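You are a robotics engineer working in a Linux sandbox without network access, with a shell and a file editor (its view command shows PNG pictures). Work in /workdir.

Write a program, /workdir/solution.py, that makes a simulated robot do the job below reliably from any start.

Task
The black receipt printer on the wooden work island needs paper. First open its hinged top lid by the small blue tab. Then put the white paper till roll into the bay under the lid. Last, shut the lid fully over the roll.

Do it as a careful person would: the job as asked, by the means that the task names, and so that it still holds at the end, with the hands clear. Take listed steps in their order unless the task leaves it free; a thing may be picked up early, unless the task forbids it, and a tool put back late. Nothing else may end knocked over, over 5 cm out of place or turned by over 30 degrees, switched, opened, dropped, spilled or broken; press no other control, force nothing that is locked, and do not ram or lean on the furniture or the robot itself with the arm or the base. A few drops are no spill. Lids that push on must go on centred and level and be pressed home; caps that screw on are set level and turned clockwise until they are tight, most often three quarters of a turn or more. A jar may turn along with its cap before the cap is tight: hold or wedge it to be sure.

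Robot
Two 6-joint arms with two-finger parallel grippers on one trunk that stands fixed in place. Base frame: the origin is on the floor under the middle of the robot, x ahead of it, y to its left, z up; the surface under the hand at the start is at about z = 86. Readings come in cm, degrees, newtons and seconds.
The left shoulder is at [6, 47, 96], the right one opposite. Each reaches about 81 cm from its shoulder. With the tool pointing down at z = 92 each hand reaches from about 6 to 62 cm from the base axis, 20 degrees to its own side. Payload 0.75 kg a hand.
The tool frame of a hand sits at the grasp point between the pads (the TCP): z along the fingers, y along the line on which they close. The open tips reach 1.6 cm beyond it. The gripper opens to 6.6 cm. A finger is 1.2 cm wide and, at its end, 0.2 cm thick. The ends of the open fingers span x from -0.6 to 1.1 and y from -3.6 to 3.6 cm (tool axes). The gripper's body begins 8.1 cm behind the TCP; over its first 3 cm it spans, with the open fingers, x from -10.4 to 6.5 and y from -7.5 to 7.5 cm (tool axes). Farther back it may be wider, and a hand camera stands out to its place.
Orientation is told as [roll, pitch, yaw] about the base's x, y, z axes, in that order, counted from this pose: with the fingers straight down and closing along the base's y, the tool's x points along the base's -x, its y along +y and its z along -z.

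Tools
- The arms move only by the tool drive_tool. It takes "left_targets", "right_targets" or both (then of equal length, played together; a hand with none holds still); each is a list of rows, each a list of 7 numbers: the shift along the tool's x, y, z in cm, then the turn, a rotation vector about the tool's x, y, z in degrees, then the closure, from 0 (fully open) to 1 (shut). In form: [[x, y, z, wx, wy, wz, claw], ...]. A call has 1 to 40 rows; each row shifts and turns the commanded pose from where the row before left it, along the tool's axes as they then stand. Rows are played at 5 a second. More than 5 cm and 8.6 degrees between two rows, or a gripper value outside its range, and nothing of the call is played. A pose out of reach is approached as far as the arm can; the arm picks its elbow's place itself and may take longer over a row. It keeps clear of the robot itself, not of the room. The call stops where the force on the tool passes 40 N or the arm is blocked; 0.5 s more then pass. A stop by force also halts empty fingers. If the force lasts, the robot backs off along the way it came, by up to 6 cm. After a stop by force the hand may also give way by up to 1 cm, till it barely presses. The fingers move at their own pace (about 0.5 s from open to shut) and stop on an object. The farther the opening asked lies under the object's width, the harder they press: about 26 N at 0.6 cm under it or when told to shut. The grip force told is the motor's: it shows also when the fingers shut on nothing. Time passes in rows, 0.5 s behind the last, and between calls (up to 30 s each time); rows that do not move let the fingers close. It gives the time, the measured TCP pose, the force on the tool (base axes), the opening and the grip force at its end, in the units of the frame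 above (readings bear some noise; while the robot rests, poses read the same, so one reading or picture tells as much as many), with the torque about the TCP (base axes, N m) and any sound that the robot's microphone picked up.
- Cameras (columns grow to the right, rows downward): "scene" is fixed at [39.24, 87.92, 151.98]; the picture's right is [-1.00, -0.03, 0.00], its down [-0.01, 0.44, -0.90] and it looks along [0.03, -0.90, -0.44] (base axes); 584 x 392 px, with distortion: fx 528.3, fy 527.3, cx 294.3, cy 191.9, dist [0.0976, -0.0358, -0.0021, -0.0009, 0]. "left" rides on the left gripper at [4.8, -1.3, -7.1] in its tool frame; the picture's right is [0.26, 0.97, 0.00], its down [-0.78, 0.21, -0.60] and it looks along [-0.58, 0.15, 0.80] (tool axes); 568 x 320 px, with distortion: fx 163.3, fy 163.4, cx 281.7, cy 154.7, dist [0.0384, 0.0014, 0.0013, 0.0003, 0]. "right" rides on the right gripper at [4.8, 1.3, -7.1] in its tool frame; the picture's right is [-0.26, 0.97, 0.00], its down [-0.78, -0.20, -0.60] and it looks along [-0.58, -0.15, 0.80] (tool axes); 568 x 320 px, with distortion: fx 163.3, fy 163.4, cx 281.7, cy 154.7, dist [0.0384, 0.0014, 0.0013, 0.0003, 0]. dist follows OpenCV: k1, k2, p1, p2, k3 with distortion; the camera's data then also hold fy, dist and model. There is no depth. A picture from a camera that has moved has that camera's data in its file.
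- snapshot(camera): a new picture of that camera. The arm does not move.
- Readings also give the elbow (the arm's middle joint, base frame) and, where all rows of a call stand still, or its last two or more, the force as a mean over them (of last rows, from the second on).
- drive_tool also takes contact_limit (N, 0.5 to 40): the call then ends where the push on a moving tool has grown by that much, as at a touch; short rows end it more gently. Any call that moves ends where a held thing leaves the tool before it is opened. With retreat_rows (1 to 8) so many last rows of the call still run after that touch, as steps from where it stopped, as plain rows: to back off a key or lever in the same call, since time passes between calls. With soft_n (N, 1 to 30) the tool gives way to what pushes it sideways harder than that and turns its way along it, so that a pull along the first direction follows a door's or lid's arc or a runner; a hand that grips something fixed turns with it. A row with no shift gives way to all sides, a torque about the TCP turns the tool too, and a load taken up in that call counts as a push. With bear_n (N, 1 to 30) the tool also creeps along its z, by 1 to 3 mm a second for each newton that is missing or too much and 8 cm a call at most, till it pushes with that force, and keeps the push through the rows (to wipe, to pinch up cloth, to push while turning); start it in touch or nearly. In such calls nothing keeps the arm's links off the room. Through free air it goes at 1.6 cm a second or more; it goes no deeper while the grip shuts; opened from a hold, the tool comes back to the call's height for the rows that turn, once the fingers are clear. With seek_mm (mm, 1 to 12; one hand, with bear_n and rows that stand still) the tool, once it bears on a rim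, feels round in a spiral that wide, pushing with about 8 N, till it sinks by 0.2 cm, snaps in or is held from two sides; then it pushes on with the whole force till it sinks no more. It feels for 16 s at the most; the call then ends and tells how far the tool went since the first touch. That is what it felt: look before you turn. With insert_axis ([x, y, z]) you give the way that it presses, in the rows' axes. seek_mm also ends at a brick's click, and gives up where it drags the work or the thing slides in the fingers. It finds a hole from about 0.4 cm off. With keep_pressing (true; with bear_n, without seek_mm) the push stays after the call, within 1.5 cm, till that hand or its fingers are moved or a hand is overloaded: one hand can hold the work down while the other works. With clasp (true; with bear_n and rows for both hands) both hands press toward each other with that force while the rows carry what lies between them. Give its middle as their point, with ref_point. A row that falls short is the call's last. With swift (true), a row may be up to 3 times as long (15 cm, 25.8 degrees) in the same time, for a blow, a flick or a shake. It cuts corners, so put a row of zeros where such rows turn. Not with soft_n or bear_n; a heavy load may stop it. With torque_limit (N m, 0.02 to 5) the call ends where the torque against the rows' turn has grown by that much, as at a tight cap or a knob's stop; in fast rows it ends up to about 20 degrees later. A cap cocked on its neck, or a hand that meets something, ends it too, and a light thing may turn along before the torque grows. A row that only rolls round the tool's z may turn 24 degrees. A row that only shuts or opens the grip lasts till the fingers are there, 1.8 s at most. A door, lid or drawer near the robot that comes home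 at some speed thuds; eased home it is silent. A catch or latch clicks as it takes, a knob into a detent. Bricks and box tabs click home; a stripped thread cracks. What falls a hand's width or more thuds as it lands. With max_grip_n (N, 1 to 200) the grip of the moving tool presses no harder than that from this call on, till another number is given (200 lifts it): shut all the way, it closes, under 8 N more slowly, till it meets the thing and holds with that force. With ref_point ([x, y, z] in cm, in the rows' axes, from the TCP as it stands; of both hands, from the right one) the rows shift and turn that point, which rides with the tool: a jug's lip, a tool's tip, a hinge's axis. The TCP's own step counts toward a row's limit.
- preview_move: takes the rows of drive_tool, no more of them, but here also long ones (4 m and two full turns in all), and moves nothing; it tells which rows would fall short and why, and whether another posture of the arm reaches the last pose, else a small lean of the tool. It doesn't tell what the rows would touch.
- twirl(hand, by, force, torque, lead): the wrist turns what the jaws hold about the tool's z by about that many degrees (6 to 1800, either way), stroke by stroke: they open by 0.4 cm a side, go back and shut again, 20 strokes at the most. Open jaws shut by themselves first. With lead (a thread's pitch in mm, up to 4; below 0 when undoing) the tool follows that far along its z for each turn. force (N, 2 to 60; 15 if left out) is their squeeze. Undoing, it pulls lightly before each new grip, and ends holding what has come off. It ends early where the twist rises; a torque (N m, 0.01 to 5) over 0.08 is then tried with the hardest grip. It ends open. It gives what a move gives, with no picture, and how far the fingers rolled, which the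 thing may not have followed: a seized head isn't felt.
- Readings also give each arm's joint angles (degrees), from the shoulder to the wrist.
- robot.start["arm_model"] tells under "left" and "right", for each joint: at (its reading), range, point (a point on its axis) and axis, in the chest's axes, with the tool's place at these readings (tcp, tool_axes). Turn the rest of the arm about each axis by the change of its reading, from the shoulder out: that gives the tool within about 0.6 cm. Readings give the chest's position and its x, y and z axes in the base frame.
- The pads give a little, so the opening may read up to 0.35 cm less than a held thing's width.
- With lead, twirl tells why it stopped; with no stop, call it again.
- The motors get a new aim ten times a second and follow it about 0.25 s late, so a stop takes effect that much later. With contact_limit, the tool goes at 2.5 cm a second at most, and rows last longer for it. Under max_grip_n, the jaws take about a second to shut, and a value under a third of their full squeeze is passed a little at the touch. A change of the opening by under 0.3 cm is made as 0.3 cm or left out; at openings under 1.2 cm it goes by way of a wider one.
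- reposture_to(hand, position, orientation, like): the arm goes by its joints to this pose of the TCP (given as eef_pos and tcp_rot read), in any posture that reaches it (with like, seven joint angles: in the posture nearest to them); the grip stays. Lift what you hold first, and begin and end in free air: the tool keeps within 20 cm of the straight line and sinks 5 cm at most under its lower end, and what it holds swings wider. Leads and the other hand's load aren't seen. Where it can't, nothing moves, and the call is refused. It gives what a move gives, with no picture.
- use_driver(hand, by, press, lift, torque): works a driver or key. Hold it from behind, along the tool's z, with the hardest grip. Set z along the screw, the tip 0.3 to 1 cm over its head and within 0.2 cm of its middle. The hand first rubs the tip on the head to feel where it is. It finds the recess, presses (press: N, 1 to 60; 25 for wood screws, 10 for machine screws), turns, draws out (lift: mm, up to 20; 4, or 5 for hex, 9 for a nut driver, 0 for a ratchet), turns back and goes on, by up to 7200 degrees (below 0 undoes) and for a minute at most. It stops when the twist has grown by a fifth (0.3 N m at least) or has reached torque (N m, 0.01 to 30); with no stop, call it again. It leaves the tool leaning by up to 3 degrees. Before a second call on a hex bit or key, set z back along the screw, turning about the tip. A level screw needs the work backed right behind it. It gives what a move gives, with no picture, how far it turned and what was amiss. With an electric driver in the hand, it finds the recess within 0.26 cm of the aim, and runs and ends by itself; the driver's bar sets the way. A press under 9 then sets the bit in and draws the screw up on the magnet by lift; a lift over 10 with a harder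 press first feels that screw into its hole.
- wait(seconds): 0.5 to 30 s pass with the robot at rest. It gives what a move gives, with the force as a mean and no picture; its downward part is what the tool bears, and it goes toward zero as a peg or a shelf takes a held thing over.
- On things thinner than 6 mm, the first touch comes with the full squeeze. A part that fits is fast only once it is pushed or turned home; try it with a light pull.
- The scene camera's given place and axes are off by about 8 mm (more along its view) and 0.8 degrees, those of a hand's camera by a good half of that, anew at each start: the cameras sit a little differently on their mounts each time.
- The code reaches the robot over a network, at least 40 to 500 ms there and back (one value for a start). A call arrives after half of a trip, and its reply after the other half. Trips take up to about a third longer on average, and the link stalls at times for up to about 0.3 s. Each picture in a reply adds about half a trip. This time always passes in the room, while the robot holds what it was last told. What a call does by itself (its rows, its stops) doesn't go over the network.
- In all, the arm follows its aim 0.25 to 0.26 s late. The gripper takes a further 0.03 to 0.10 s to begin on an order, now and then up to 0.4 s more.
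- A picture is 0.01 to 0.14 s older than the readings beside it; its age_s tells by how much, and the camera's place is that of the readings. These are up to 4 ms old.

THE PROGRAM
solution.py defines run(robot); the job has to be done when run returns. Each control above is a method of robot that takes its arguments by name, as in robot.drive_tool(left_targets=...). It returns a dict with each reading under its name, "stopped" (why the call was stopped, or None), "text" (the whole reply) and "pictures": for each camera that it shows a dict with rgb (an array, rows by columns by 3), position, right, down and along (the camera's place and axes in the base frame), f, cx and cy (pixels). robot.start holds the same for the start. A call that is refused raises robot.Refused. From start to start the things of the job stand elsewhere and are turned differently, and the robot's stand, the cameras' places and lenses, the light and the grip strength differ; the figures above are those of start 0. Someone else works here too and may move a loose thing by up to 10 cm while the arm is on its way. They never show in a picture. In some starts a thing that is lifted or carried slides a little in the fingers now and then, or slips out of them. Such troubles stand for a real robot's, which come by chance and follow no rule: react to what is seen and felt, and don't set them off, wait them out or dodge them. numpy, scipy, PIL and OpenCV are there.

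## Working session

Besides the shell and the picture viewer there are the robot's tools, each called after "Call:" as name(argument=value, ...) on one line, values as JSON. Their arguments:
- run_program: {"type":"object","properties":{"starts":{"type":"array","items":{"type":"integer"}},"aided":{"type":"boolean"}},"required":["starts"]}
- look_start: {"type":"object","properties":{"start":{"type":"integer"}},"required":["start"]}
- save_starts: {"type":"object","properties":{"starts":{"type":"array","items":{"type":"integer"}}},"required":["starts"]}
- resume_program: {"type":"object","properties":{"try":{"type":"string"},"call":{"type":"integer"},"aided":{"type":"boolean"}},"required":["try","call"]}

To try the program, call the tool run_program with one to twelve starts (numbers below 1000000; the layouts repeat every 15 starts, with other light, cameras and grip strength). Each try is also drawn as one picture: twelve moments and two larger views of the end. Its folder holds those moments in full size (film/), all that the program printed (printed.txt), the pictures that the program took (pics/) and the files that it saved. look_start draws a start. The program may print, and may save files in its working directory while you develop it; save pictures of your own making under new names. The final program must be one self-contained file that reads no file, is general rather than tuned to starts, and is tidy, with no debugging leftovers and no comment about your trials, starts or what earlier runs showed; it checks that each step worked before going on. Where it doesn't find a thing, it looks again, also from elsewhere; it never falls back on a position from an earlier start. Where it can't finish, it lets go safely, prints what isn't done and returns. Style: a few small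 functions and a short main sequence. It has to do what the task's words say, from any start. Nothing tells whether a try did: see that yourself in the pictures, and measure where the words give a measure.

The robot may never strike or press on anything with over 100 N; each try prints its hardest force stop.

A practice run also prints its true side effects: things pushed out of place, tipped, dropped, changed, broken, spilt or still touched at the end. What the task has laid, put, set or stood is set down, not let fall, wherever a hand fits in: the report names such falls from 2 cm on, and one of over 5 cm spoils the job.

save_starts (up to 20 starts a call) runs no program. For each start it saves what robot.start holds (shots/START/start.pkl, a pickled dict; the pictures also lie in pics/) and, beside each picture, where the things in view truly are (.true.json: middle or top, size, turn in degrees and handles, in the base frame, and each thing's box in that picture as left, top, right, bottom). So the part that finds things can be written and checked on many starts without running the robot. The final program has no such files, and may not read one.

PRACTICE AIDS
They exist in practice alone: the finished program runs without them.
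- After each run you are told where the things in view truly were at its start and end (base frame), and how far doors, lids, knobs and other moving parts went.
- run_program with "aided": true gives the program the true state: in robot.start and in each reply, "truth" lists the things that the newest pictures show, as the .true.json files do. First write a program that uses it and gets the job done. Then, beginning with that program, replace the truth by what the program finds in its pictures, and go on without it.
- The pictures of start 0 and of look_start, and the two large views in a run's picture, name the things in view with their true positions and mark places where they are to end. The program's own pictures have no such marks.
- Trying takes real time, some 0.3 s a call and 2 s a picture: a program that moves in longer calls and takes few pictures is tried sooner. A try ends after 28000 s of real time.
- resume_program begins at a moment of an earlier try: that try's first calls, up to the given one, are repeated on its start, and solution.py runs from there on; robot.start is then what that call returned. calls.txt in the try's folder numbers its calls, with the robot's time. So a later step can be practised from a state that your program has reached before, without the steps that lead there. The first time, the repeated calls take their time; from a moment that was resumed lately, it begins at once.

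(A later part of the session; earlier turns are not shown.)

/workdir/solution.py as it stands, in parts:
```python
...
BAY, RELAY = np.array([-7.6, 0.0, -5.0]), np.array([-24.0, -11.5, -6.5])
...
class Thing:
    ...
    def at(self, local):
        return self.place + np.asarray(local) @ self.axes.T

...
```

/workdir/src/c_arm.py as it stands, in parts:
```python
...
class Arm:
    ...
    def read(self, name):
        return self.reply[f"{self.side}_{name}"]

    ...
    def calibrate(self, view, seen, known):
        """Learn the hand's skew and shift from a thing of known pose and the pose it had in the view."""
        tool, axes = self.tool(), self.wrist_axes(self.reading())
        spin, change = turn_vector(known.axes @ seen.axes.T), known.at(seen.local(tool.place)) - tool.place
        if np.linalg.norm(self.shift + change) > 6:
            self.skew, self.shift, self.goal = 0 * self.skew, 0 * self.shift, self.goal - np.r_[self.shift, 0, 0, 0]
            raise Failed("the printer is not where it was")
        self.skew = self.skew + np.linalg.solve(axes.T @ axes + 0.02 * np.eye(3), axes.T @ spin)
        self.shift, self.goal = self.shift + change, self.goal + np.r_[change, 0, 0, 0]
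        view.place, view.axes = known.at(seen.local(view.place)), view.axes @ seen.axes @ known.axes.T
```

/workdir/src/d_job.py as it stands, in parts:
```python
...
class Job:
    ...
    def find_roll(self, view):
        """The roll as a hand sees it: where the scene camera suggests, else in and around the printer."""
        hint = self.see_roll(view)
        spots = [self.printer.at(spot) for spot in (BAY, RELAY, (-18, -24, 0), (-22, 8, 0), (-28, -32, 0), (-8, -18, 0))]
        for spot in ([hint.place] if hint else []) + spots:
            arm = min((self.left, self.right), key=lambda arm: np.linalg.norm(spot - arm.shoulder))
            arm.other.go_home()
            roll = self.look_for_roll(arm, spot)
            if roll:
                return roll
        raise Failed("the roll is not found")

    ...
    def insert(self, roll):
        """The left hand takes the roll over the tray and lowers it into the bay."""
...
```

```bash
cd /workdir && cat dev/dry.py; cat dev/debug.py; cat build.sh
```

```text
"""Kinematic dry run: singularities, reach, joint limits."""
import sys,pickle,inspect
open('/workdir/tmp/all.py','w').write(''.join(open(f'/workdir/src/{f}.py').read() for f in ('a_base','b_view','c_arm','d_job')))
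exec(compile(open('/workdir/tmp/all.py').read(),'/workdir/tmp/all.py','exec'))
np.set_printoptions(precision=1, suppress=True, linewidth=200)
class R:
    Refused=KeyError
    def __init__(s):
        s.start=pickle.load(open('/workdir/shots/1/start.pkl','rb')); s.r=dict(s.start); s.r['stopped']=None; s.r['text']='click'; s.track=[]; s.q={}
    def put(s,side,t):
        s.r[side+'_eef_pos']=t.place; s.r[side+'_tcp_rot']=Rotation.from_matrix(t.axes@DOWN).as_euler('xyz',degrees=True)
    def reposture_to(s,hand,position,orientation,like):
        s.put(hand,Thing(np.array(position),DOWN)); s.q.pop(hand,None); return dict(s.r)
    def drive_tool(s,**k):
        side='left' if 'left_targets' in k else 'right'; arm=getattr(s.job,side); rows=k[side+'_targets']
        t=s.cmd.get(side) if s.q.get(side) is not None else arm.reading()
        Q=[]
        for r in rows:
            t=Thing(t.at(r[:3]),t.axes@turn(r[3:6]))
            j=arm.joints(t); M=forearm_axes(j).T@t.axes@np.diag([1,1,1])
            a,b,c=Rotation.from_matrix(M).as_euler('ZYZ',degrees=True)
            last=s.q.get(side,np.array([0,100,0]))
            opts=[np.array([a,b,c]),np.array([(a+360)%360-180,-b,(c+360)%360-180])]
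            q=min(opts,key=lambda o:abs(o[0]-last[0]))
            side_off=np.degrees(np.arcsin(M[1,2]))
            if abs(q[1])<1.5: q[0]=last[0]
            Q.append([*q,side_off,np.linalg.norm(t.at(-HAND*Z)-arm.shoulder),abs(q[0]-last[0])]); s.q[side]=q
        s.cmd[side]=t; Q=np.array(Q)
        fr=[f for f in inspect.stack() if f.function not in('drive_tool','drive','move','rise','settle','grip')][0]
        bad=(abs(Q[:,1])<10)&(abs(Q[:,3])>0.5)
        if V or bad.any() or Q[:,4].max()>57.8 or abs(Q[:,0]).max()>100 or Q[:,5].max()>25: print(' ',side[0],fr.function,fr.code_context[0].strip()[:56].ljust(56),'q45',Q[-1,:2].round(),'minq5',abs(Q[:,1]).min().round(),'maxq4',abs(Q[:,0]).max().round(),'dq4',Q[:,5].max().round(),'str',Q[:,4].max().round(1),'tilt',arm.goal[4].round(),'BAD' if bad.any() else '')
        g=arm.reading_for(arm.goal); s.put(side,g)
        s.r[side+'_opening']=6.1 if rows[-1][6]==1 else 6.6
        s.r[side+'_grasp_force']=20 if rows[-1][6]==1 else 0
        return dict(s.r)
V=len(sys.argv)>1
import warnings; warnings.simplefilter('ignore')
L=(((65.4,.9),(40,-20)),((70.4,5.9),(53.5,-20)),((70.4,10.9),(50,-11)),((65.4,10.9),(45,-12)),((65.4,15.9),(38,-23.6)),((65.4,5.9),(40,-11.4)))
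for H,roll in [L[int(i)] for i in sys.argv[1]] if V else L:
    print(H,roll)
    r=R(); r.cmd={}; job=Job(r); r.job=job; st=dict(roll=np.r_[roll,88.85])
    lids=iter([0,92,92,92,48,0])
    def fp(): job.printer=Thing(np.r_[H,95.4],np.eye(3),next(lids)); return True
    job.find_printer=fp; job.sight=lambda *a,**k:True
    job.see_roll=lambda v,e=None:e or Thing(st['roll'],np.eye(3))
    def sl(arm): st['roll']=job.printer.at(RELAY if arm is job.right else BAY)
    job.see_load=sl; job.scene=lambda:None
    Arm.look=lambda s:None; Arm.settle=lambda s,t=0:None
    job.open_lid(); job.load_roll()
    try: job.shut_lid()
    except Failed as f: print(f)


# ================= development logging =================
import pickle, traceback
np.set_printoptions(precision=2, suppress=True, linewidth=200)
LOG, TXT = [], []
def say(*a): TXT.append(' '.join(map(str, a)))
_drive, _look, _fit, _cal, _run, _home = Arm.drive, Arm.look, fit, Arm.calibrate, run, Arm.go_home
def _truth(r):
    T = {t['name']: t for t in r.get('truth', [])}
    return ' '.join(f"{k.split()[-1]}:{t.get('now', '')}{t.get('centre')}{t.get('tilt', '')}" for k, t in T.items() if k in ('till roll', 'receipt printer lid'))
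def _note(self, n, goal, cmd):
    r = self.reply
    extra = [l for l in r['text'].split('\n') if 'out of reach' in l or not l.startswith(('t:', 'left', 'right', 'chest'))]
    say(f"{self.side[0]} t{r['t']:.1f} n{n} goal{goal.round(1)} err{self.tool().place - goal[:3]} F{np.round(self.read('wrist_force'))} o{self.read('opening')} q{np.round(self.read('joint angles'))[3:6]}", extra or '', r['stopped'] or '')
    LOG.append(dict(kind='drive', side=self.side, goal=goal, cmd=(cmd.place, cmd.axes), r={k: v for k, v in r.items() if k != 'pictures'}))
def drive(self, rows, **o):
    goal = self.goal.copy(); cmd = self.command
    try: _drive(self, rows, **o)
    finally: _note(self, len(rows), goal, cmd)
def go_home(self):
    h = self.at_home(); _home(self)
    if not h: _note(self, 'home', self.goal, self.command)
class _Tap:
    def __init__(s, robot): s.robot = robot
    def __getattr__(s, n): return getattr(s.robot, n)
    def snapshot(s, **k):
        s.shot = s.robot.snapshot(**k); return s.shot
def _n(): return len([l for l in LOG if l['kind'] == 'look'])
def look(self):
    v = _look(self)
    t = self.tool()
    say(f"  look {self.side} #{_n()} lens{self.lens_shift} {self.finger_score:.2f}", _truth(self.robot.shot))
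    LOG.append(dict(kind='look', side=self.side, place=v.place, axes=v.axes, hidden=np.packbits(v.hidden), tool=(t.place, t.axes), r=self.robot.shot))
    return v
def fit(view, outline, guess, spread, *a, **k):
    t = _fit(view, outline, guess, spread, *a, **k)
    if outline is not finger_outline:
        if t.score > .4: say(f"    fit {outline.__name__[:4]} {t.score:.2f} at{t.place} d{t.place - guess.place} r{turn_vector(t.axes @ guess.axes.T).round(1)} lid {t.lid:.1f}")
        LOG.append(dict(kind='fit', what=outline.__name__, cam=(view.place, view.axes), guess=vars(guess).copy(), thing=vars(t).copy(), spread=spread))
    return t
def calibrate(self, view, seen, known):
    s = self.shift
    _cal(self, view, seen, known)
    say(f"    cal {self.side} skew{self.skew.round(1)} shift{self.shift} change{self.shift - s}")
def scene(self):
    r = self.robot.snapshot(camera="scene")
    say(f'  scene #{_n()}', _truth(r))
    v = View(r["pictures"]["scene"])
    LOG.append(dict(kind='look', side='scene', place=v.place, axes=v.axes, hidden=np.packbits(v.hidden), r=r))
    return v
Arm.drive, Arm.look, Arm.calibrate, Arm.go_home, Job.scene = drive, look, calibrate, go_home, scene
def _init(self, *a):
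    Exception.__init__(self, *a); say('!!! FAILED', *a)
Failed.__init__ = _init
def run(robot):
    try:
        _run(_Tap(robot))
    finally:
        pickle.dump(LOG, open('log.pkl', 'wb'))
        open('log.txt', 'w').write('\n'.join(TXT) + '\n')
#!/bin/sh
cd /workdir; cat src/a_base.py src/b_view.py src/c_arm.py src/d_job.py $@ > solution.py; python3 -m py_compile solution.py; rm -rf __pycache__
```

```bash
cd /workdir && for s in 118 138 153; do echo == $s; grep -n -A12 "### DROP" runs/027_start$s/log.txt | cut -c1-200 | grep -v "fit " ; cat runs/027_start$s/printed.txt | head; done; ls runs/027_start118
```

```text
== 118
235:### DROP leg 2 row 10 of 13
236-l t151.0 n15 goal[ 56.1   5.5 101.   -0.4  41.9   0. ] err[-1.02 -0.05 -0.01] F[-20.  16.  -5.] o0.0 q[53. -1. 51.]  
237-!!! FAILED test drop
238-l t153.5 n9 goal[ 52.8   8.4 107.2  -0.4  41.9   0. ] err[-1.11 -0.11  0.22] F[ 20. -16.   4.] o0.0 q[60. -1. 55.]  
239-l t154.3 n1 goal[ 52.8   8.4 107.2  -0.4  41.9   0. ] err[-1.13 -0.09  0.22] F[ 18. -14.   5.] o0.0 q[60. -1. 55.]  
240-l t155.9 n3 goal[ 52.8   8.4 107.2  -0.4  41.9   0. ] err[-1.32  0.07  0.11] F[ 2. -2. -5.] o6.59 q[60. -1. 55.]  
241-l t157.7 nhome goal[ 28.4  46.9 116.2   0.    0.    0. ] err[ 0.61 -0.03 -0.48] F[11. -2.  8.] o6.59 q[ 90.  -0. 109.]  
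242-  scene #21 lid:94.2[66.1, 5.7, 103.2] roll:[55.1, 4.6, 90.5]89
load_roll: the roll is not where it was
load_roll: test drop
The roll is in the bay and the lid is shut.
== 138
120:### DROP leg 2 row 11 of 13
121-l t132.9 n16 goal[ 57.9   3.3 102.2   1.   40.3   0. ] err[ 0.12 -0.12 -0.03] F[-4.  2.  3.] o0.0 q[50.  0. 50.]  
122-!!! FAILED test drop
123-l t135.8 n10 goal[ 54.5   6.1 108.6   1.   40.3   0. ] err[ 0.26 -0.13  0.01] F[ 22. -18.   7.] o0.0 q[56. -0. 55.]  
124-l t136.9 n1 goal[ 54.5   6.1 108.6   1.   40.3   0. ] err[ 0.23 -0.1  -0.02] F[ 22. -18.   6.] o0.0 q[56. -0. 55.]  
125-l t138.9 n3 goal[ 54.5   6.1 108.6   1.   40.3   0. ] err[ 0.07  0.06 -0.13] F[ 6. -4. -4.] o6.55 q[56. -0. 56.]  
126-l t141.1 nhome goal[ 30.6  45.4 116.1   0.    0.    0. ] err[ 0.68 -0.14 -0.49] F[13. -1. 10.] o6.55 q[ 90.   0. 109.]  
127-  scene #11 lid:94.6[66.1, 5.8, 103.2] roll:[55.6, 4.8, 90.5]89
load_roll: test drop
The roll is in the bay and the lid is shut.
== 153
116:### DROP leg 2 row 13 of 13
117-l t91.0 n16 goal[ 57.6   4.6 100.8   1.3  38.3   0. ] err[-0.1   0.02 -0.24] F[-22.  18.  -7.] o0.0 q[51. -0. 51.]  
118-!!! FAILED test drop
119-l t93.5 n10 goal[ 54.4   7.3 107.3   1.3  38.3   0. ] err[-0.13  0.14 -0.65] F[ 17. -12.   2.] o0.0 q[57. -0. 57.]  
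120-l t94.3 n1 goal[ 54.4   7.3 107.3   1.3  38.3   0. ] err[-0.15  0.14 -0.64] F[ 15. -13.   2.] o0.0 q[57. -0. 57.]  
121-l t95.8 n3 goal[ 54.4   7.3 107.3   1.3  38.3   0. ] err[-0.24  0.19 -0.5 ] F[ 14. -12.   2.] o6.6 q[57. -0. 57.]  
122-l t97.6 nhome goal[ 30.5  46.4 115.3   0.    0.    0. ] err[ 0.66 -0.04 -0.51] F[13. -1.  9.] o6.6 q[ 90.   0. 108.]  
123-  scene #11 lid:93.7[66.0, 5.9, 103.2] roll:[56.3, 5.1, 90.3]1
load_roll: test drop
The roll is in the bay and the lid is shut.
calls.txt
film
film.png
log.pkl
log.txt
pics
printed.txt
solution.py
```

```bash
cd /workdir && sed -i 's/^L=((\(.*\)$/L=((\1\nif len(sys.argv)==1: L=(((70.4,0.9),(50,-20)),((65.4,-4.1),(42,-25)),((60.4,5.9),(40,-14)),((70.4,15.9),(50,-11)),((60.4,15.9),(38,-11)),((65.4,20.9),(40,-6)))/' dev/dry.py && python3 dev/dry.py
```

```text
(70.4, 0.9) (50, -20)
  l lift_tab left.move(*arc[8:], speed=1.0)                           q45 [ 91. -11.] minq5 11.0 maxq4 91.0 dq4 15.0 str 60.0 tilt 97.0 
  l lift_tab left.move(left.pose(self.printer.at([-10, 7, 16]), 90, 0 q45 [  0. -14.] minq5 10.0 maxq4 68.0 dq4 23.0 str 60.0 tilt 90.0 
  l tip_lid left.move(hook(printer.lid, 4.6, 3.4), speed=1.0)        q45 [-68.  34.] minq5 33.0 maxq4 86.0 dq4 8.0 str 60.5 tilt 85.0 
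  l tip_lid left.move(*(hook(angle, 4.6, 2.1) for angle in np.linspa q45 [-98.  27.] minq5 27.0 maxq4 98.0 dq4 8.0 str 60.5 tilt 80.0 
  l tip_lid left.move(hook(48, 4.6, 3.0), hook(48, 15, -2.0), speed= q45 [-111.   40.] minq5 27.0 maxq4 111.0 dq4 4.0 str 53.8 tilt 80.0 
(65.4, -4.1) (42, -25)
  l lift_tab left.move(*arc[8:], speed=1.0)                           q45 [ 71. -11.] minq5 11.0 maxq4 71.0 dq4 7.0 str 59.3 tilt 97.0 
  l lift_tab left.move(left.pose(self.printer.at([-10, 7, 16]), 90, 0 q45 [ -0. -15.] minq5 13.0 maxq4 44.0 dq4 26.0 str 59.2 tilt 90.0 
  l tip_lid left.move(hook(printer.lid, 12.5, -2.3))                 q45 [-101.   30.] minq5 29.0 maxq4 101.0 dq4 16.0 str 53.2 tilt 80.0 
  l tip_lid left.move(hook(printer.lid, 4.6, 3.4), speed=1.0)        q45 [-85.  25.] minq5 25.0 maxq4 95.0 dq4 3.0 str 58.6 tilt 85.0 
  l tip_lid left.move(*(hook(angle, 4.6, 2.1) for angle in np.linspa q45 [-109.   21.] minq5 21.0 maxq4 109.0 dq4 4.0 str 58.5 tilt 80.0 
  l tip_lid left.move(hook(48, 4.6, 3.0), hook(48, 15, -2.0), speed= q45 [-123.   35.] minq5 21.0 maxq4 123.0 dq4 5.0 str 52.4 tilt 80.0 
(60.4, 5.9) (40, -14)
  l tip_lid left.move(hook(printer.lid, 12.5, -2.3))                 q45 [-107.   40.] minq5 36.0 maxq4 107.0 dq4 14.0 str 44.7 tilt 80.0 
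  l tip_lid left.move(hook(printer.lid, 10.5, -0.7), speed=1.0)      q45 [-106.   38.] minq5 38.0 maxq4 107.0 dq4 0.0 str 44.8 tilt 80.0 
  l tip_lid left.move(hook(printer.lid, 4.6, 3.4), speed=1.0)        q45 [-100.   32.] minq5 32.0 maxq4 106.0 dq4 1.0 str 50.5 tilt 80.0 
  l tip_lid left.move(*(hook(angle, 4.6, 2.1) for angle in np.linspa q45 [-121.   32.] minq5 31.0 maxq4 121.0 dq4 2.0 str 50.2 tilt 80.0 
  l tip_lid left.move(hook(48, 4.6, 3.0), hook(48, 15, -2.0), speed= q45 [-118.   46.] minq5 31.0 maxq4 120.0 dq4 3.0 str 43.2 tilt 80.0 
(70.4, 15.9) (50, -11)
  l tip_lid left.move(*(hook(angle, 4.6, 2.1) for angle in np.linspa q45 [-100.   44.] minq5 43.0 maxq4 100.0 dq4 1.0 str 56.4 tilt 80.0 
  l tip_lid left.move(hook(48, 4.6, 3.0), hook(48, 15, -2.0), speed= q45 [-100.   56.] minq5 43.0 maxq4 100.0 dq4 2.0 str 48.5 tilt 80.0 
(60.4, 15.9) (38, -11)
  l tip_lid left.move(*(hook(angle, 4.6, 2.1) for angle in np.linspa q45 [-111.   43.] minq5 43.0 maxq4 111.0 dq4 1.0 str 47.0 tilt 80.0 
  l tip_lid left.move(hook(48, 4.6, 3.0), hook(48, 15, -2.0), speed= q45 [-105.   59.] minq5 43.0 maxq4 110.0 dq4 2.0 str 39.4 tilt 80.0 
(65.4, 20.9) (40, -6)
  l tip_lid left.move(*(hook(angle, 4.6, 2.1) for angle in np.linspa q45 [-102.   50.] minq5 49.0 maxq4 102.0 dq4 1.0 str 50.8 tilt 80.0 
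  l tip_lid left.move(hook(48, 4.6, 3.0), hook(48, 15, -2.0), speed= q45 [-98.  63.] minq5 49.0 maxq4 101.0 dq4 1.0 str 42.9 tilt 80.0 
```

```bash
cd /workdir && sed -i 's/if np.linalg.norm(self.shift + change) > 6:/if np.linalg.norm(self.shift + change) > 8:/' src/c_arm.py && ./build.sh && awk 'length>118{print FILENAME": "FNR": "length}' solution.py; python3 -m pyflakes solution.py 2>&1 | head; python3 - <<'E'
import ast,re,collections
src=open('/workdir/solution.py').read()
t=ast.parse(src)
names=[]
for n in ast.walk(t):
    if isinstance(n,(ast.FunctionDef,ast.ClassDef)): names.append(n.name)
for n in t.body:
    if isinstance(n,ast.Assign):
        for x in ast.walk(n.targets[0]):
            if isinstance(x,ast.Name): names.append(x.id)
for n in names:
    c=len(re.findall(r'\b'+n+r'\b',src))
    if c<2: print('unused',n)
for n in ast.walk(t):
    if isinstance(n,ast.FunctionDef) and n.end_lineno-n.lineno>20: print(n.name,n.end_lineno-n.lineno+1)
E
```

```text
solution.py: 690: 121
python3.13: No module named pyflakes
unused run
insert 22
```

View /workdir/start0/pics/000_scene.png

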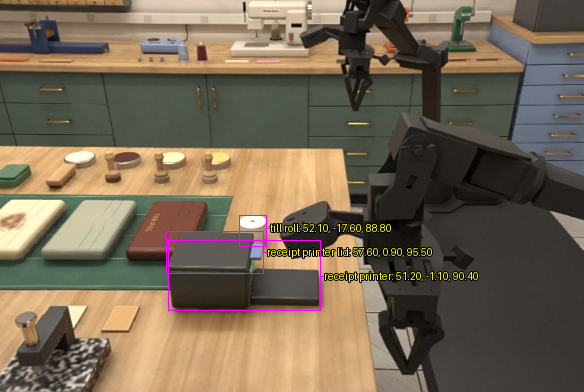

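```bash
cd /workdir && python3 - <<'E'
import sys; sys.path.insert(0,'dev')
p='src/d_job.py'; s=open(p).read()
old='''        spots = [self.printer.at(spot) for spot in (BAY, RELAY, (-18, -24, 0), (-22, 8, 0), (-28, -32, 0), (-8, -18, 0))]
        for spot in ([hint.place] if hint else []) + spots:
'''
new='''        spots = self.printer.at([BAY, RELAY, (-18, -24, 0), (-22, 8, 0), (-28, -32, 0), (-8, -18, 0)])
        for spot in ([hint.place] if hint else []) + list(spots):
'''
assert s.count(old)==1
open(p,'w').write(s.replace(old,new))
E
./build.sh && awk 'length>118{print FILENAME": "FNR": "length}' solution.py; tail -15 solution.py; grep -n "truth\|pickle\|open(" solution.py
```

```text
                if not all([self.clear_up(self.left), self.clear_up(self.right)]):
                    break
        return False


def run(robot):
    job = Job(robot)
    if not job.attempt(job.open_lid, 4):
        print("Not done: the lid is not open, and the roll is not loaded.")
    elif not job.attempt(job.load_roll, 8):
        print("Not done: the roll is not in the bay, and the lid is not shut.")
    elif not job.attempt(job.shut_lid, 4):
        print("Not done: the roll is in the bay, but the lid is not shut.")
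    else:
        print("The roll is in the bay and the lid is shut.")
```

Call:
run_program(starts=[1005,1021,1037,1053,1069,1085,1101,1117,1133,1149,1165,1181], aided=false)

```text
start 1005: the program ran to its end; ended at 207 s after 98 calls; force stops 0; side effects: none; picture: runs/028_start1005/film.png
truly, at the start (base frame, cm): receipt printer lid middle [57.6, 0.9, 95.5], turned to -0.0 degrees (shut 0.0, open 95.0); till roll middle [52.1, -17.6, 88.8], turned 99.0 degrees
truly, at the end (base frame, cm): receipt printer lid middle [57.7, 1.0, 95.5], turned to -0.0 degrees (shut 0.0, open 95.0); till roll middle [58.1, -0.3, 90.3], turned 130.0 degrees; receipt roll bay top [58.1, 1.0, 87.5], turned -91.0 degrees
truly, parts that move: receipt printer lid turns from 0 (shut) to 95 (open) degrees: -0 at the start, -0 to 95 on the way, -0 at the end; receipt print button slides from 0 (shut) to 3 (open) mm: -0 at the start, -0 to -0 on the way, -0 at the end; maker stamp slides from 0 (shut) to 16 (open) mm: -0 at the start, -0 to -0 on the way, -0 at the end
The roll is in the bay and the lid is shut.

start 1021: the program ran to its end; ended at 185 s after 99 calls; force stops 0; side effects: none; picture: runs/028_start1021/film.png
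truly, at the start (base frame, cm): receipt printer lid middle [57.6, 5.9, 95.5], turned to -0.0 degrees (shut 0.0, open 95.0); till roll middle [46.8, -20.0, 88.8], turned -84.0 degrees
truly, at the end (base frame, cm): receipt printer lid middle [57.5, 6.0, 95.5], turned to -0.0 degrees (shut 0.0, open 95.0); till roll middle [58.1, 4.8, 90.3], turned -50.0 degrees; receipt roll bay top [58.0, 6.0, 87.5], turned -90.0 degrees
truly, parts that move: receipt printer lid turns from 0 (shut) to 95 (open) degrees: -0 at the start, -0 to 94 on the way, -0 at the end; receipt print button slides from 0 (shut) to 3 (open) mm: -0 at the start, -0 to -0 on the way, -0 at the end; maker stamp slides from 0 (shut) to 16 (open) mm: -0 at the start, -0 to -0 on the way, -0 at the end
The roll is in the bay and the lid is shut.

start 1037: the program ran to its end; ended at 327 s after 95 calls; force stops 0; side effects: none; picture: runs/028_start1037/film.png
truly, at the start (base frame, cm): receipt printer lid middle [57.6, 5.9, 95.5], turned to -0.0 degrees (shut 0.0, open 95.0); till roll middle [51.4, -23.6, 88.8], turned 62.0 degrees
truly, at the end (base frame, cm): receipt printer lid middle [57.6, 5.9, 95.5], turned to -0.0 degrees (shut 0.0, open 95.0); till roll middle [58.5, 4.7, 90.3], turned 106.0 degrees; receipt roll bay top [58.0, 5.9, 87.5], turned -91.0 degrees
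truly, parts that move: receipt printer lid turns from 0 (shut) to 95 (open) degrees: -0 at the start, -0 to 94.2 on the way, -0 at the end; receipt print button slides from 0 (shut) to 3 (open) mm: -0 at the start, -0 to -0 on the way, -0 at the end; maker stamp slides from 0 (shut) to 16 (open) mm: -0 at the start, -0 to -0 on the way, -0 at the end
The roll is in the bay and the lid is shut.

start 1053: the program ran to its end; ended at 155 s after 77 calls; force stops 0; side effects: none; picture: runs/028_start1053/film.png
truly, at the start (base frame, cm): receipt printer lid middle [57.6, 5.9, 95.5], turned to -0.0 degrees (shut 0.0, open 95.0); till roll middle [39.3, -12.2, 88.8], turned 127.0 degrees
truly, at the end (base frame, cm): receipt printer lid middle [57.6, 6.0, 95.5], turned to -0.0 degrees (shut 0.0, open 95.0); till roll middle [57.8, 5.1, 90.3], turned 151.0 degrees; receipt roll bay top [58.0, 5.9, 87.5], turned -91.0 degrees
truly, parts that move: receipt printer lid turns from 0 (shut) to 95 (open) degrees: -0 at the start, -0 to 94.2 on the way, -0 at the end; receipt print button slides from 0 (shut) to 3 (open) mm: -0 at the start, -0 to -0 on the way, -0 at the end; maker stamp slides from 0 (shut) to 16 (open) mm: -0 at the start, -0 to -0 on the way, -0 at the end
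The roll is in the bay and the lid is shut.

start 1069: the program ran to its end; ended at 248 s after 119 calls; force stops 0; side effects: none; picture: runs/028_start1069/film.png
truly, at the start (base frame, cm): receipt printer lid middle [57.6, 5.9, 95.5], turned to -0.0 degrees (shut 0.0, open 95.0); till roll middle [53.4, -22.7, 88.8], turned -15.0 degrees
truly, at the end (base frame, cm): receipt printer lid middle [57.6, 6.0, 95.5], turned to -0.0 degrees (shut 0.0, open 95.0); till roll middle [58.1, 5.1, 90.3], turned 26.0 degrees; receipt roll bay top [58.0, 6.0, 87.5], turned -91.0 degrees
truly, parts that move: receipt printer lid turns from 0 (shut) to 95 (open) degrees: -0 at the start, -0 to 93.3 on the way, -0 at the end; receipt print button slides from 0 (shut) to 3 (open) mm: -0 at the start, -0 to -0 on the way, -0 at the end; maker stamp slides from 0 (shut) to 16 (open) mm: -0 at the start, -0 to -0 on the way, -0 at the end
load_roll: the roll is not where it was
load_roll: the left arm stopped: out of reach
The roll is in the bay and the lid is shut.

start 1085: the program ran to its end; ended at 199 s after 97 calls; force stops 0; side effects: none; picture: runs/028_start1085/film.png
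truly, at the start (base frame, cm): receipt printer lid middle [62.6, 5.9, 95.5], turned to -0.0 degrees (shut 0.0, open 95.0); till roll middle [47.8, -19.8, 88.8], turned 70.0 degrees
truly, at the end (base frame, cm): receipt printer lid middle [62.7, 6.0, 95.5], turned to -0.0 degrees (shut 0.0, open 95.0); till roll middle [63.2, 4.7, 90.3], turned 96.0 degrees; receipt roll bay top [63.1, 6.0, 87.5], turned -91.0 degrees
truly, parts that move: receipt printer lid turns from 0 (shut) to 95 (open) degrees: -0 at the start, -0 to 94.6 on the way, -0 at the end; receipt print button slides from 0 (shut) to 3 (open) mm: -0 at the start, -0 to -0 on the way, -0 at the end; maker stamp slides from 0 (shut) to 16 (open) mm: -0 at the start, -0 to -0 on the way, -0 at the end
The roll is in the bay and the lid is shut.

start 1101: the program ran to its end; ended at 185 s after 91 calls; force stops 0; side effects: none; picture: runs/028_start1101/film.png
truly, at the start (base frame, cm): receipt printer lid middle [57.6, 10.9, 95.5], turned to -0.0 degrees (shut 0.0, open 95.0); till roll middle [42.9, -11.6, 88.8], turned -151.0 degrees; receipt roll bay top [58.0, 10.9, 87.5], turned -90.0 degrees; receipt printer middle [51.2, 8.9, 90.4], turned -90.0 degrees; receipt print button middle [55.4, 2.3, 91.9], slid to -0.0 (shut 0.0, open 0.3)
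truly, at the end (base frame, cm): receipt printer lid middle [57.6, 10.9, 95.5], turned to -0.0 degrees (shut 0.0, open 95.0); till roll middle [57.8, 9.9, 90.3], turned -127.0 degrees; receipt roll bay top [58.0, 10.9, 87.5], turned -90.0 degrees
truly, parts that move: receipt printer lid turns from 0 (shut) to 95 (open) degrees: -0 at the start, -0 to 93.6 on the way, -0 at the end; receipt print button slides from 0 (shut) to 3 (open) mm: -0 at the start, -0 to -0 on the way, -0 at the end; maker stamp slides from 0 (shut) to 16 (open) mm: -0 at the start, -0 to -0 on the way, -0 at the end
load_roll: the roll is not where it was
The roll is in the bay and the lid is shut.

start 1117: the program ran to its end; ended at 217 s after 86 calls; force stops 0; side effects: none; picture: runs/028_start1117/film.png
truly, at the start (base frame, cm): receipt printer lid middle [57.6, 10.9, 95.5], turned to -0.0 degrees (shut 0.0, open 95.0); till roll middle [51.0, -11.9, 88.8], turned 48.0 degrees
truly, at the end (base frame, cm): receipt printer lid middle [57.6, 11.0, 95.5], turned to -0.0 degrees (shut 0.0, open 95.0); till roll middle [58.3, 9.9, 90.3], turned 60.0 degrees; receipt roll bay top [58.0, 11.0, 87.5], turned -92.0 degrees
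truly, parts that move: receipt printer lid turns from 0 (shut) to 95 (open) degrees: -0 at the start, -0 to 94.3 on the way, -0 at the end; receipt print button slides from 0 (shut) to 3 (open) mm: -0 at the start, -0 to -0 on the way, -0 at the end; maker stamp slides from 0 (shut) to 16 (open) mm: -0 at the start, -0 to -0 on the way, -0 at the end
load_roll: the roll is not where it was
The roll is in the bay and the lid is shut.

start 1133: the program ran to its end; ended at 183 s after 100 calls; force stops 0; side effects: none; picture: runs/028_start1133/film.png
truly, at the start (base frame, cm): receipt printer lid middle [57.6, 5.9, 95.5], turned to -0.0 degrees (shut 0.0, open 95.0); till roll middle [38.8, -22.9, 88.8], turned 38.0 degrees
truly, at the end (base frame, cm): receipt printer lid middle [57.6, 6.0, 95.5], turned to -0.0 degrees (shut 0.0, open 95.0); till roll middle [57.9, 4.9, 90.3], turned 66.0 degrees; receipt roll bay top [58.0, 6.0, 87.5], turned -92.0 degrees
truly, parts that move: receipt printer lid turns from 0 (shut) to 95 (open) degrees: -0 at the start, -0 to 93 on the way, -0 at the end; receipt print button slides from 0 (shut) to 3 (open) mm: -0 at the start, -0 to -0 on the way, -0 at the end; maker stamp slides from 0 (shut) to 16 (open) mm: -0 at the start, -0 to -0 on the way, -0 at the end
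load_roll: the roll is not where it was
The roll is in the bay and the lid is shut.

start 1149: the program ran to its end; ended at 247 s after 109 calls; force stops 0; side effects: none; picture: runs/028_start1149/film.png
truly, at the start (base frame, cm): receipt printer lid middle [57.6, 5.9, 95.5], turned to -0.0 degrees (shut 0.0, open 95.0); till roll middle [43.8, -22.6, 88.8], turned -95.0 degrees
truly, at the end (base frame, cm): receipt printer lid middle [57.7, 6.0, 95.5], turned to -0.0 degrees (shut 0.0, open 95.0); till roll middle [57.6, 5.0, 90.3], turned -58.0 degrees; receipt roll bay top [58.1, 6.0, 87.5], turned -91.0 degrees
truly, parts that move: receipt printer lid turns from 0 (shut) to 95 (open) degrees: -0 at the start, -0 to 94.1 on the way, -0 at the end; receipt print button slides from 0 (shut) to 3 (open) mm: -0 at the start, -0 to -0 on the way, -0 at the end; maker stamp slides from 0 (shut) to 16 (open) mm: -0 at the start, -0 to -0 on the way, -0 at the end
load_roll: the left arm stopped: stopped in row 6 (left hand): the held thing left the tool; the commanded pose is now the measured one
The roll is in the bay and the lid is shut.

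start 1165: the program ran to its end; ended at 172 s after 89 calls; force stops 0; side effects: none; picture: runs/028_start1165/film.png
truly, at the start (base frame, cm): receipt printer lid middle [57.6, 15.9, 95.5], turned to -0.0 degrees (shut 0.0, open 95.0); till roll middle [49.4, -16.6, 88.8], turned 7.0 degrees; receipt roll bay top [58.0, 15.9, 87.5], turned -90.0 degrees; receipt print button middle [55.4, 7.3, 91.9], slid to -0.0 (shut 0.0, open 0.3); receipt printer middle [51.2, 13.9, 90.4], turned -90.0 degrees
truly, at the end (base frame, cm): receipt printer lid middle [57.6, 15.9, 95.5], turned to -0.0 degrees (shut 0.0, open 95.0); till roll middle [57.7, 14.7, 90.3], turned 40.0 degrees; receipt roll bay top [58.0, 15.9, 87.5], turned -91.0 degrees
truly, parts that move: receipt printer lid turns from 0 (shut) to 95 (open) degrees: -0 at the start, -0 to 94.7 on the way, -0 at the end; receipt print button slides from 0 (shut) to 3 (open) mm: -0 at the start, -0 to -0 on the way, -0 at the end; maker stamp slides from 0 (shut) to 16 (open) mm: -0 at the start, -0 to -0 on the way, -0 at the end
The roll is in the bay and the lid is shut.

start 1181: the program ran to its end; ended at 233 s after 105 calls; force stops 0; side effects: none; picture: runs/028_start1181/film.png
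truly, at the start (base frame, cm): receipt printer lid middle [57.6, 5.9, 95.5], turned to -0.0 degrees (shut 0.0, open 95.0); till roll middle [45.1, -17.1, 88.8], turned 77.0 degrees
truly, at the end (base frame, cm): receipt printer lid middle [57.6, 5.9, 95.5], turned to -0.0 degrees (shut 0.0, open 95.0); till roll middle [58.0, 5.0, 90.3], turned 100.0 degrees; receipt roll bay top [58.0, 5.9, 87.5], turned -91.0 degrees
truly, parts that move: receipt printer lid turns from 0 (shut) to 95 (open) degrees: -0 at the start, -0 to 94 on the way, -0 at the end; receipt print button slides from 0 (shut) to 3 (open) mm: -0 at the start, -0 to -0 on the way, -0 at the end; maker stamp slides from 0 (shut) to 16 (open) mm: -0 at the start, -0 to -0 on the way, -0 at the end
load_roll: the roll is not where it was
The roll is in the bay and the lid is shut.
```

View /workdir/runs/028_start1149/film.png

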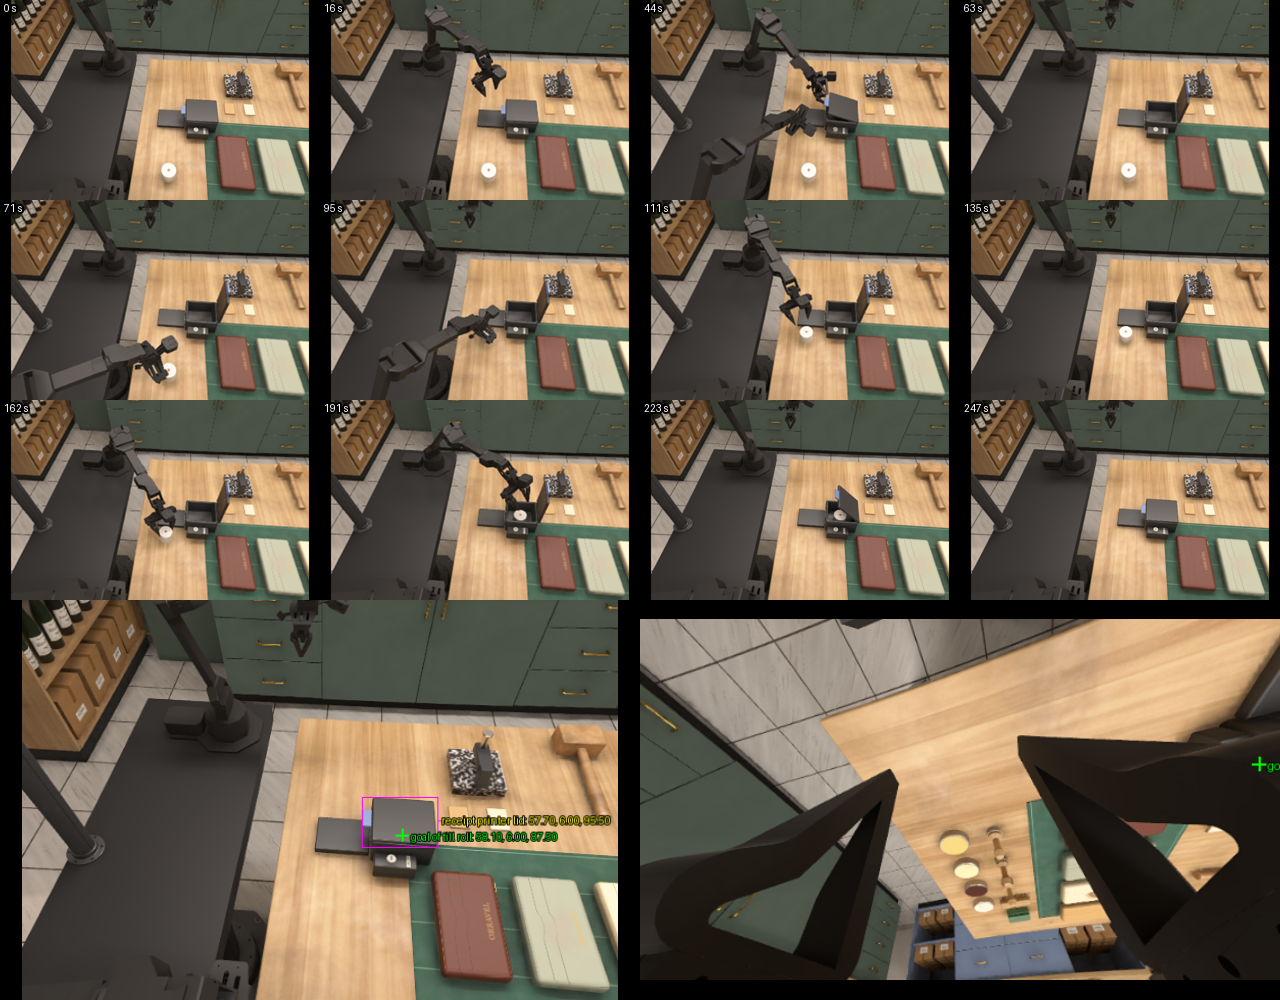

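View /workdir/runs/028_start1069/film.png

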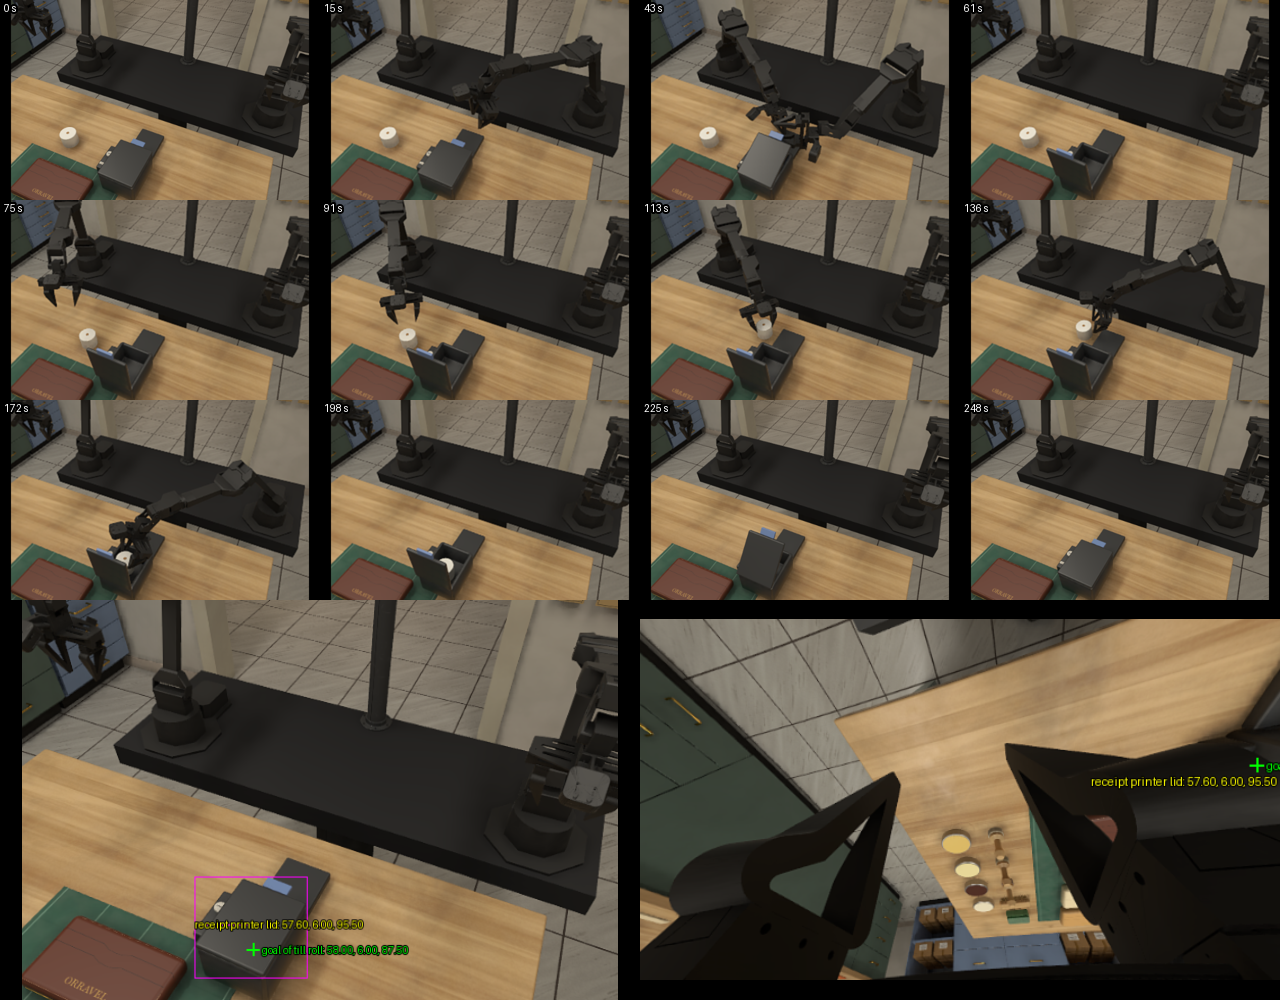

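```bash
cd /workdir && cut -c1-170 runs/028_start1069/calls.txt | sed -n 25,100p; ls runs/028_start1069/pics | grep png | tr '\n' ' '
```

```text
25 70.1 s snapshot
26 72.0 s drive_tool
27 72.4 s snapshot
28 75.2 s drive_tool
29 76.4 s drive_tool
30 77.9 s drive_tool
31 79.8 s reposture_to
32 80.2 s snapshot
33 85.1 s drive_tool
34 85.5 s snapshot
35 88.0 s drive_tool
36 88.4 s snapshot
37 90.3 s drive_tool
38 90.7 s snapshot
39 93.1 s drive_tool
40 94.4 s drive_tool
41 94.8 s snapshot
42 96.4 s drive_tool
43 97.7 s drive_tool
44 99.0 s drive_tool
45 100.2 s drive_tool
46 101.5 s drive_tool
47 103.8 s drive_tool
48 105.5 s drive_tool
49 107.2 s drive_tool
50 111.1 s drive_tool
51 111.5 s snapshot
52 113.1 s drive_tool
53 115.2 s drive_tool
54 117.7 s drive_tool
55 120.8 s drive_tool
56 122.8 s reposture_to
57 128.3 s drive_tool
58 128.7 s snapshot
59 131.5 s drive_tool
60 131.9 s snapshot
61 133.8 s drive_tool
62 134.2 s snapshot
63 136.3 s drive_tool
64 137.6 s drive_tool
65 138.9 s drive_tool
66 140.2 s drive_tool
67 140.6 s snapshot
68 142.1 s drive_tool
69 143.4 s drive_tool
70 144.7 s drive_tool
71 147.0 s drive_tool
72 148.7 s drive_tool
73 150.8 s drive_tool
74 153.8 s drive_tool
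75 154.2 s snapshot
76 158.6 s drive_tool
77 159.8 s drive_tool
78 161.1 s drive_tool
79 162.4 s drive_tool
80 163.6 s drive_tool
81 164.0 s snapshot
82 167.2 s drive_tool
83 168.5 s drive_tool
84 169.8 s drive_tool
85 170.9 s drive_tool
86 172.0 s drive_tool
87 172.4 s snapshot
88 174.5 s drive_tool
89 176.4 s drive_tool
90 178.3 s drive_tool
91 181.2 s drive_tool
92 182.9 s drive_tool
93 184.4 s drive_tool
94 186.6 s reposture_to
95 187.0 s snapshot
96 194.5 s drive_tool
97 194.9 s snapshot
98 198.1 s reposture_to
99 198.5 s snapshot
100 203.8 s drive_tool
000_left.png 000_right.png 000_scene.png 001_scene.png 004_right.png 008_left.png 011_left.png 029_scene.png 030_scene.png 032_right.png 035_right.png 037_right.png 043_scene.png 045_right.png 048_right.png 050_right.png 054_right.png 067_right.png 077_left.png 079_left.png 081_left.png 087_left.png 097_left.png 104_left.png 111_left.png 120_scene.png 122_left.png 125_scene.png 127_left.png 131_left.png 138_scene.png 140_left.png 148_scene.png 
```

```bash
cd /workdir && cp solution.py tmp/final_v1.py && ./build.sh dev/debug.py && echo ok
```

```text
ok
```

Call:
run_program(starts=[1069], aided=true)

```text
start 1069: the program ran to its end; ended at 225 s after 101 calls; force stops 0; side effects: none; picture: runs/029_start1069/film.png
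truly, at the start (base frame, cm): receipt printer lid middle [57.6, 5.9, 95.5], turned to -0.0 degrees (shut 0.0, open 95.0); till roll middle [53.4, -22.7, 88.8], turned -15.0 degrees
truly, at the end (base frame, cm): receipt printer lid middle [57.6, 5.9, 95.5], turned to -0.0 degrees (shut 0.0, open 95.0); till roll middle [57.9, 5.0, 90.3], turned 36.0 degrees; receipt roll bay top [58.0, 5.9, 87.5], turned -91.0 degrees
truly, parts that move: receipt printer lid turns from 0 (shut) to 95 (open) degrees: -0 at the start, -0 to 93.4 on the way, -0 at the end; receipt print button slides from 0 (shut) to 3 (open) mm: -0 at the start, -0 to -0 on the way, -0 at the end; maker stamp slides from 0 (shut) to 16 (open) mm: -0 at the start, -0 to -0 on the way, -0 at the end
load_roll: the roll is not where it was
The roll is in the bay and the lid is shut.
```

```bash
cd /workdir && cp tmp/final_v1.py solution.py && grep -v "fit " runs/029_start1069/log.txt | cut -c1-210 | sed -n '/^l t1[4-9][0-9]/,/^l t19/p' | head -40; cat > tmp/r.py <<'E'
import numpy as np
def run(robot):
    print(robot.start["text"])
E
cat dev/resume.py
```

```text
l t140.4 n7 goal[41.4 -4.5 95.7  0.  29.3  0. ] err[-0.11  0.06 -0.67] F[ -0.   1. -10.] o6.05 q[63. -4. 49.]  
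l t143.5 n11 goal[ 44.2   5.1 102.2   0.7  29.3   0. ] err[-0.19 -0.23 -0.62] F[ 13. -16.   0.] o6.05 q[75. -5. 52.]  
  look left #19 lens[-0.68  0.23  0.82] 0.89 lid:93.4[66.0, 5.8, 103.2] roll:[43.6, 4.6, 98.0]1
    cal left skew[-3.2  3.1  1.6] shift[0.85 0.83 0.1 ] change[-0.03 -0.03 -0.58]
l t148.2 n13 goal[ 57.6   5.5 101.8   0.7  37.5   0. ] err[-0.14 -0.12 -0.11] F[-21.  17.  -7.] o6.05 q[50. -4. 51.]  
l t149.3 n1 goal[ 57.6   5.5 101.8   0.7  37.5   0. ] err[-0.03 -0.06 -0.08] F[-16.  13.  -6.] o6.05 q[50. -4. 52.]  
  look left #20 lens[-0.68  0.23  0.82] 0.89 lid:93.4[66.0, 5.8, 103.2] roll:[57.6, 4.9, 98.8]9
    cal left skew[-3.2  2.3  0.6] shift[0.7  0.79 0.46] change[-0.15 -0.04  0.36]
l t153.1 n8 goal[57.7  5.4 97.2  0.7 34.   0. ] err[0.09 0.11 0.45] F[ 2. -3.  5.] o6.05 q[50. -4. 52.]  
l t154.4 n2 goal[57.7  5.4 97.2  0.7 34.   0. ] err[ 0.01  0.1  -0.22] F[ 6. -4.  5.] o6.05 q[51. -4. 51.]  
l t155.7 n2 goal[57.7  5.4 97.2  0.7 34.   0. ] err[-0.    0.06 -0.24] F[-20.  19.  -6.] o6.05 q[50. -4. 52.]  
l t156.8 n1 goal[57.7  5.4 97.2  0.7 34.   0. ] err[-0.01 -0.07 -0.05] F[-20.  18.  -6.] o6.05 q[50. -4. 52.]  
  look left #21 lens[-0.68  0.23  0.82] 0.89 lid:93.4[66.0, 5.8, 103.2] roll:[57.6, 5.0, 94.0]4
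l t159.3 n5 goal[57.8  5.4 94.1  0.7 31.   0. ] err[0.03 0.02 0.27] F[-8.  6.  1.] o6.05 q[49. -4. 53.]  
l t161.4 n6 goal[57.8  5.4 92.8  0.7 31.   0. ] err[ 0.28 -0.16  0.82] F[ 11. -10.  10.] o6.05 q[50. -4. 51.]  
l t164.1 n3 goal[57.8  5.4 92.8  0.7 31.   0. ] err[ 0.25 -0.13  0.84] F[ 2. -2.  2.] o6.6 q[50. -4. 51.]  
l t167.4 n12 goal[ 57.8   5.4 101.8   0.7  38.8   0. ] err[ 0.2   0.06 -0.64] F[ 2. -2. -7.] o6.6 q[49. -4. 51.]  
l t169.3 n5 goal[ 51.   12.  103.5   0.   24.    0. ] err[ 0.31 -0.37 -0.09] F[ 17. -16.   4.] o6.6 q[63. -4. 64.]  
  look left #22 lens[-0.68  0.23  0.82] 0.89 lid:93.4[66.0, 5.8, 103.2] roll:[58.0, 5.0, 90.3]1
    cal left skew[-3.   2.8  1.5] shift[0.66 1.02 0.61] change[-0.04  0.23  0.15]
l t173.0 nhome goal[ 30.7  48.  116.6   0.    0.    0. ] err[ 0.64 -0.06 -0.5 ] F[10. -1.  8.] o6.6 q[ 90.  -0. 109.]  
  scene #23 lid:93.4[66.0, 5.8, 103.2] roll:[58.0, 5.0, 90.3]1
l t178.8 n19 goal[ 51.9  19.4 107.5 -25.   45.    0. ] err[-0.2   0.38 -0.27] F[-14.   7.  -4.] o6.6 q[89. 28. 44.]  
  look left #24 lens[-0.68  0.23  0.82] 0.89 lid:93.4[66.0, 5.8, 103.2] roll:[58.0, 5.0, 90.3]1
    cal left skew[-3.7  1.4  2.4] shift[0.69 1.12 0.25] change[ 0.03  0.09 -0.36]
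l t183.0 n9 goal[ 60.6  18.2 106.8 -29.1  80.    0. ] err[-0.2   0.07 -0.14] F[-16.   4.   0.] o6.6 q[87. 94. 39.]  
  look left #25 lens[-0.68  0.23  0.82] 0.89 lid:93.4[66.0, 5.8, 103.2] roll:[58.0, 5.0, 90.3]1
    cal left skew[-7.7  0.4  6.4] shift[-0.01  1.57  0.01] change[-0.69  0.45 -0.24]
l t185.9 n5 goal[ 61.9  16.2 106.7 -28.   80.    0. ] err[-0.12  0.07  0.15] F[-17.   7.  -1.] o6.6 q[77. 84. 38.]  
l t188.4 n8 goal[ 65.9  10.2 106.5 -25.4  80.    0. ] err[-0.07 -0.08  0.07] F[-21.  11.  -2.] o6.6 q[55. 73. 34.]  
l t192.2 n14 goal[ 56.6  10.4 105.3 -21.4  80.    0. ] err[ 0.21 -0.02 -0.38] F[19. -9. -3.] o6.6 q[86. 98. 31.]  
l t195.2 n11 goal[ 53.8  20.9 102.6 -28.3  80.    0. ] err[ 0.34 -0.05 -0.2 ] F[16. -6. -4.] o6.6 q[104. 100.  44.]  
l t198.3 nhome goal[ 30.   48.6 116.    0.    0.    0. ] err[ 0.43 -0.13 -0.99] F[ 2. -1. -8.] o6.6 q[ 91.   0. 109.]  


_open = Job.open_lid
def open_lid(self):
    _open(self)
    self.survey(self.right); self.right.go_home(); self.survey(self.left); self.left.go_home()
Job.open_lid = open_lid
```

```bash
cd /workdir && cp tmp/r.py solution.py
```

```text
(no output)
```

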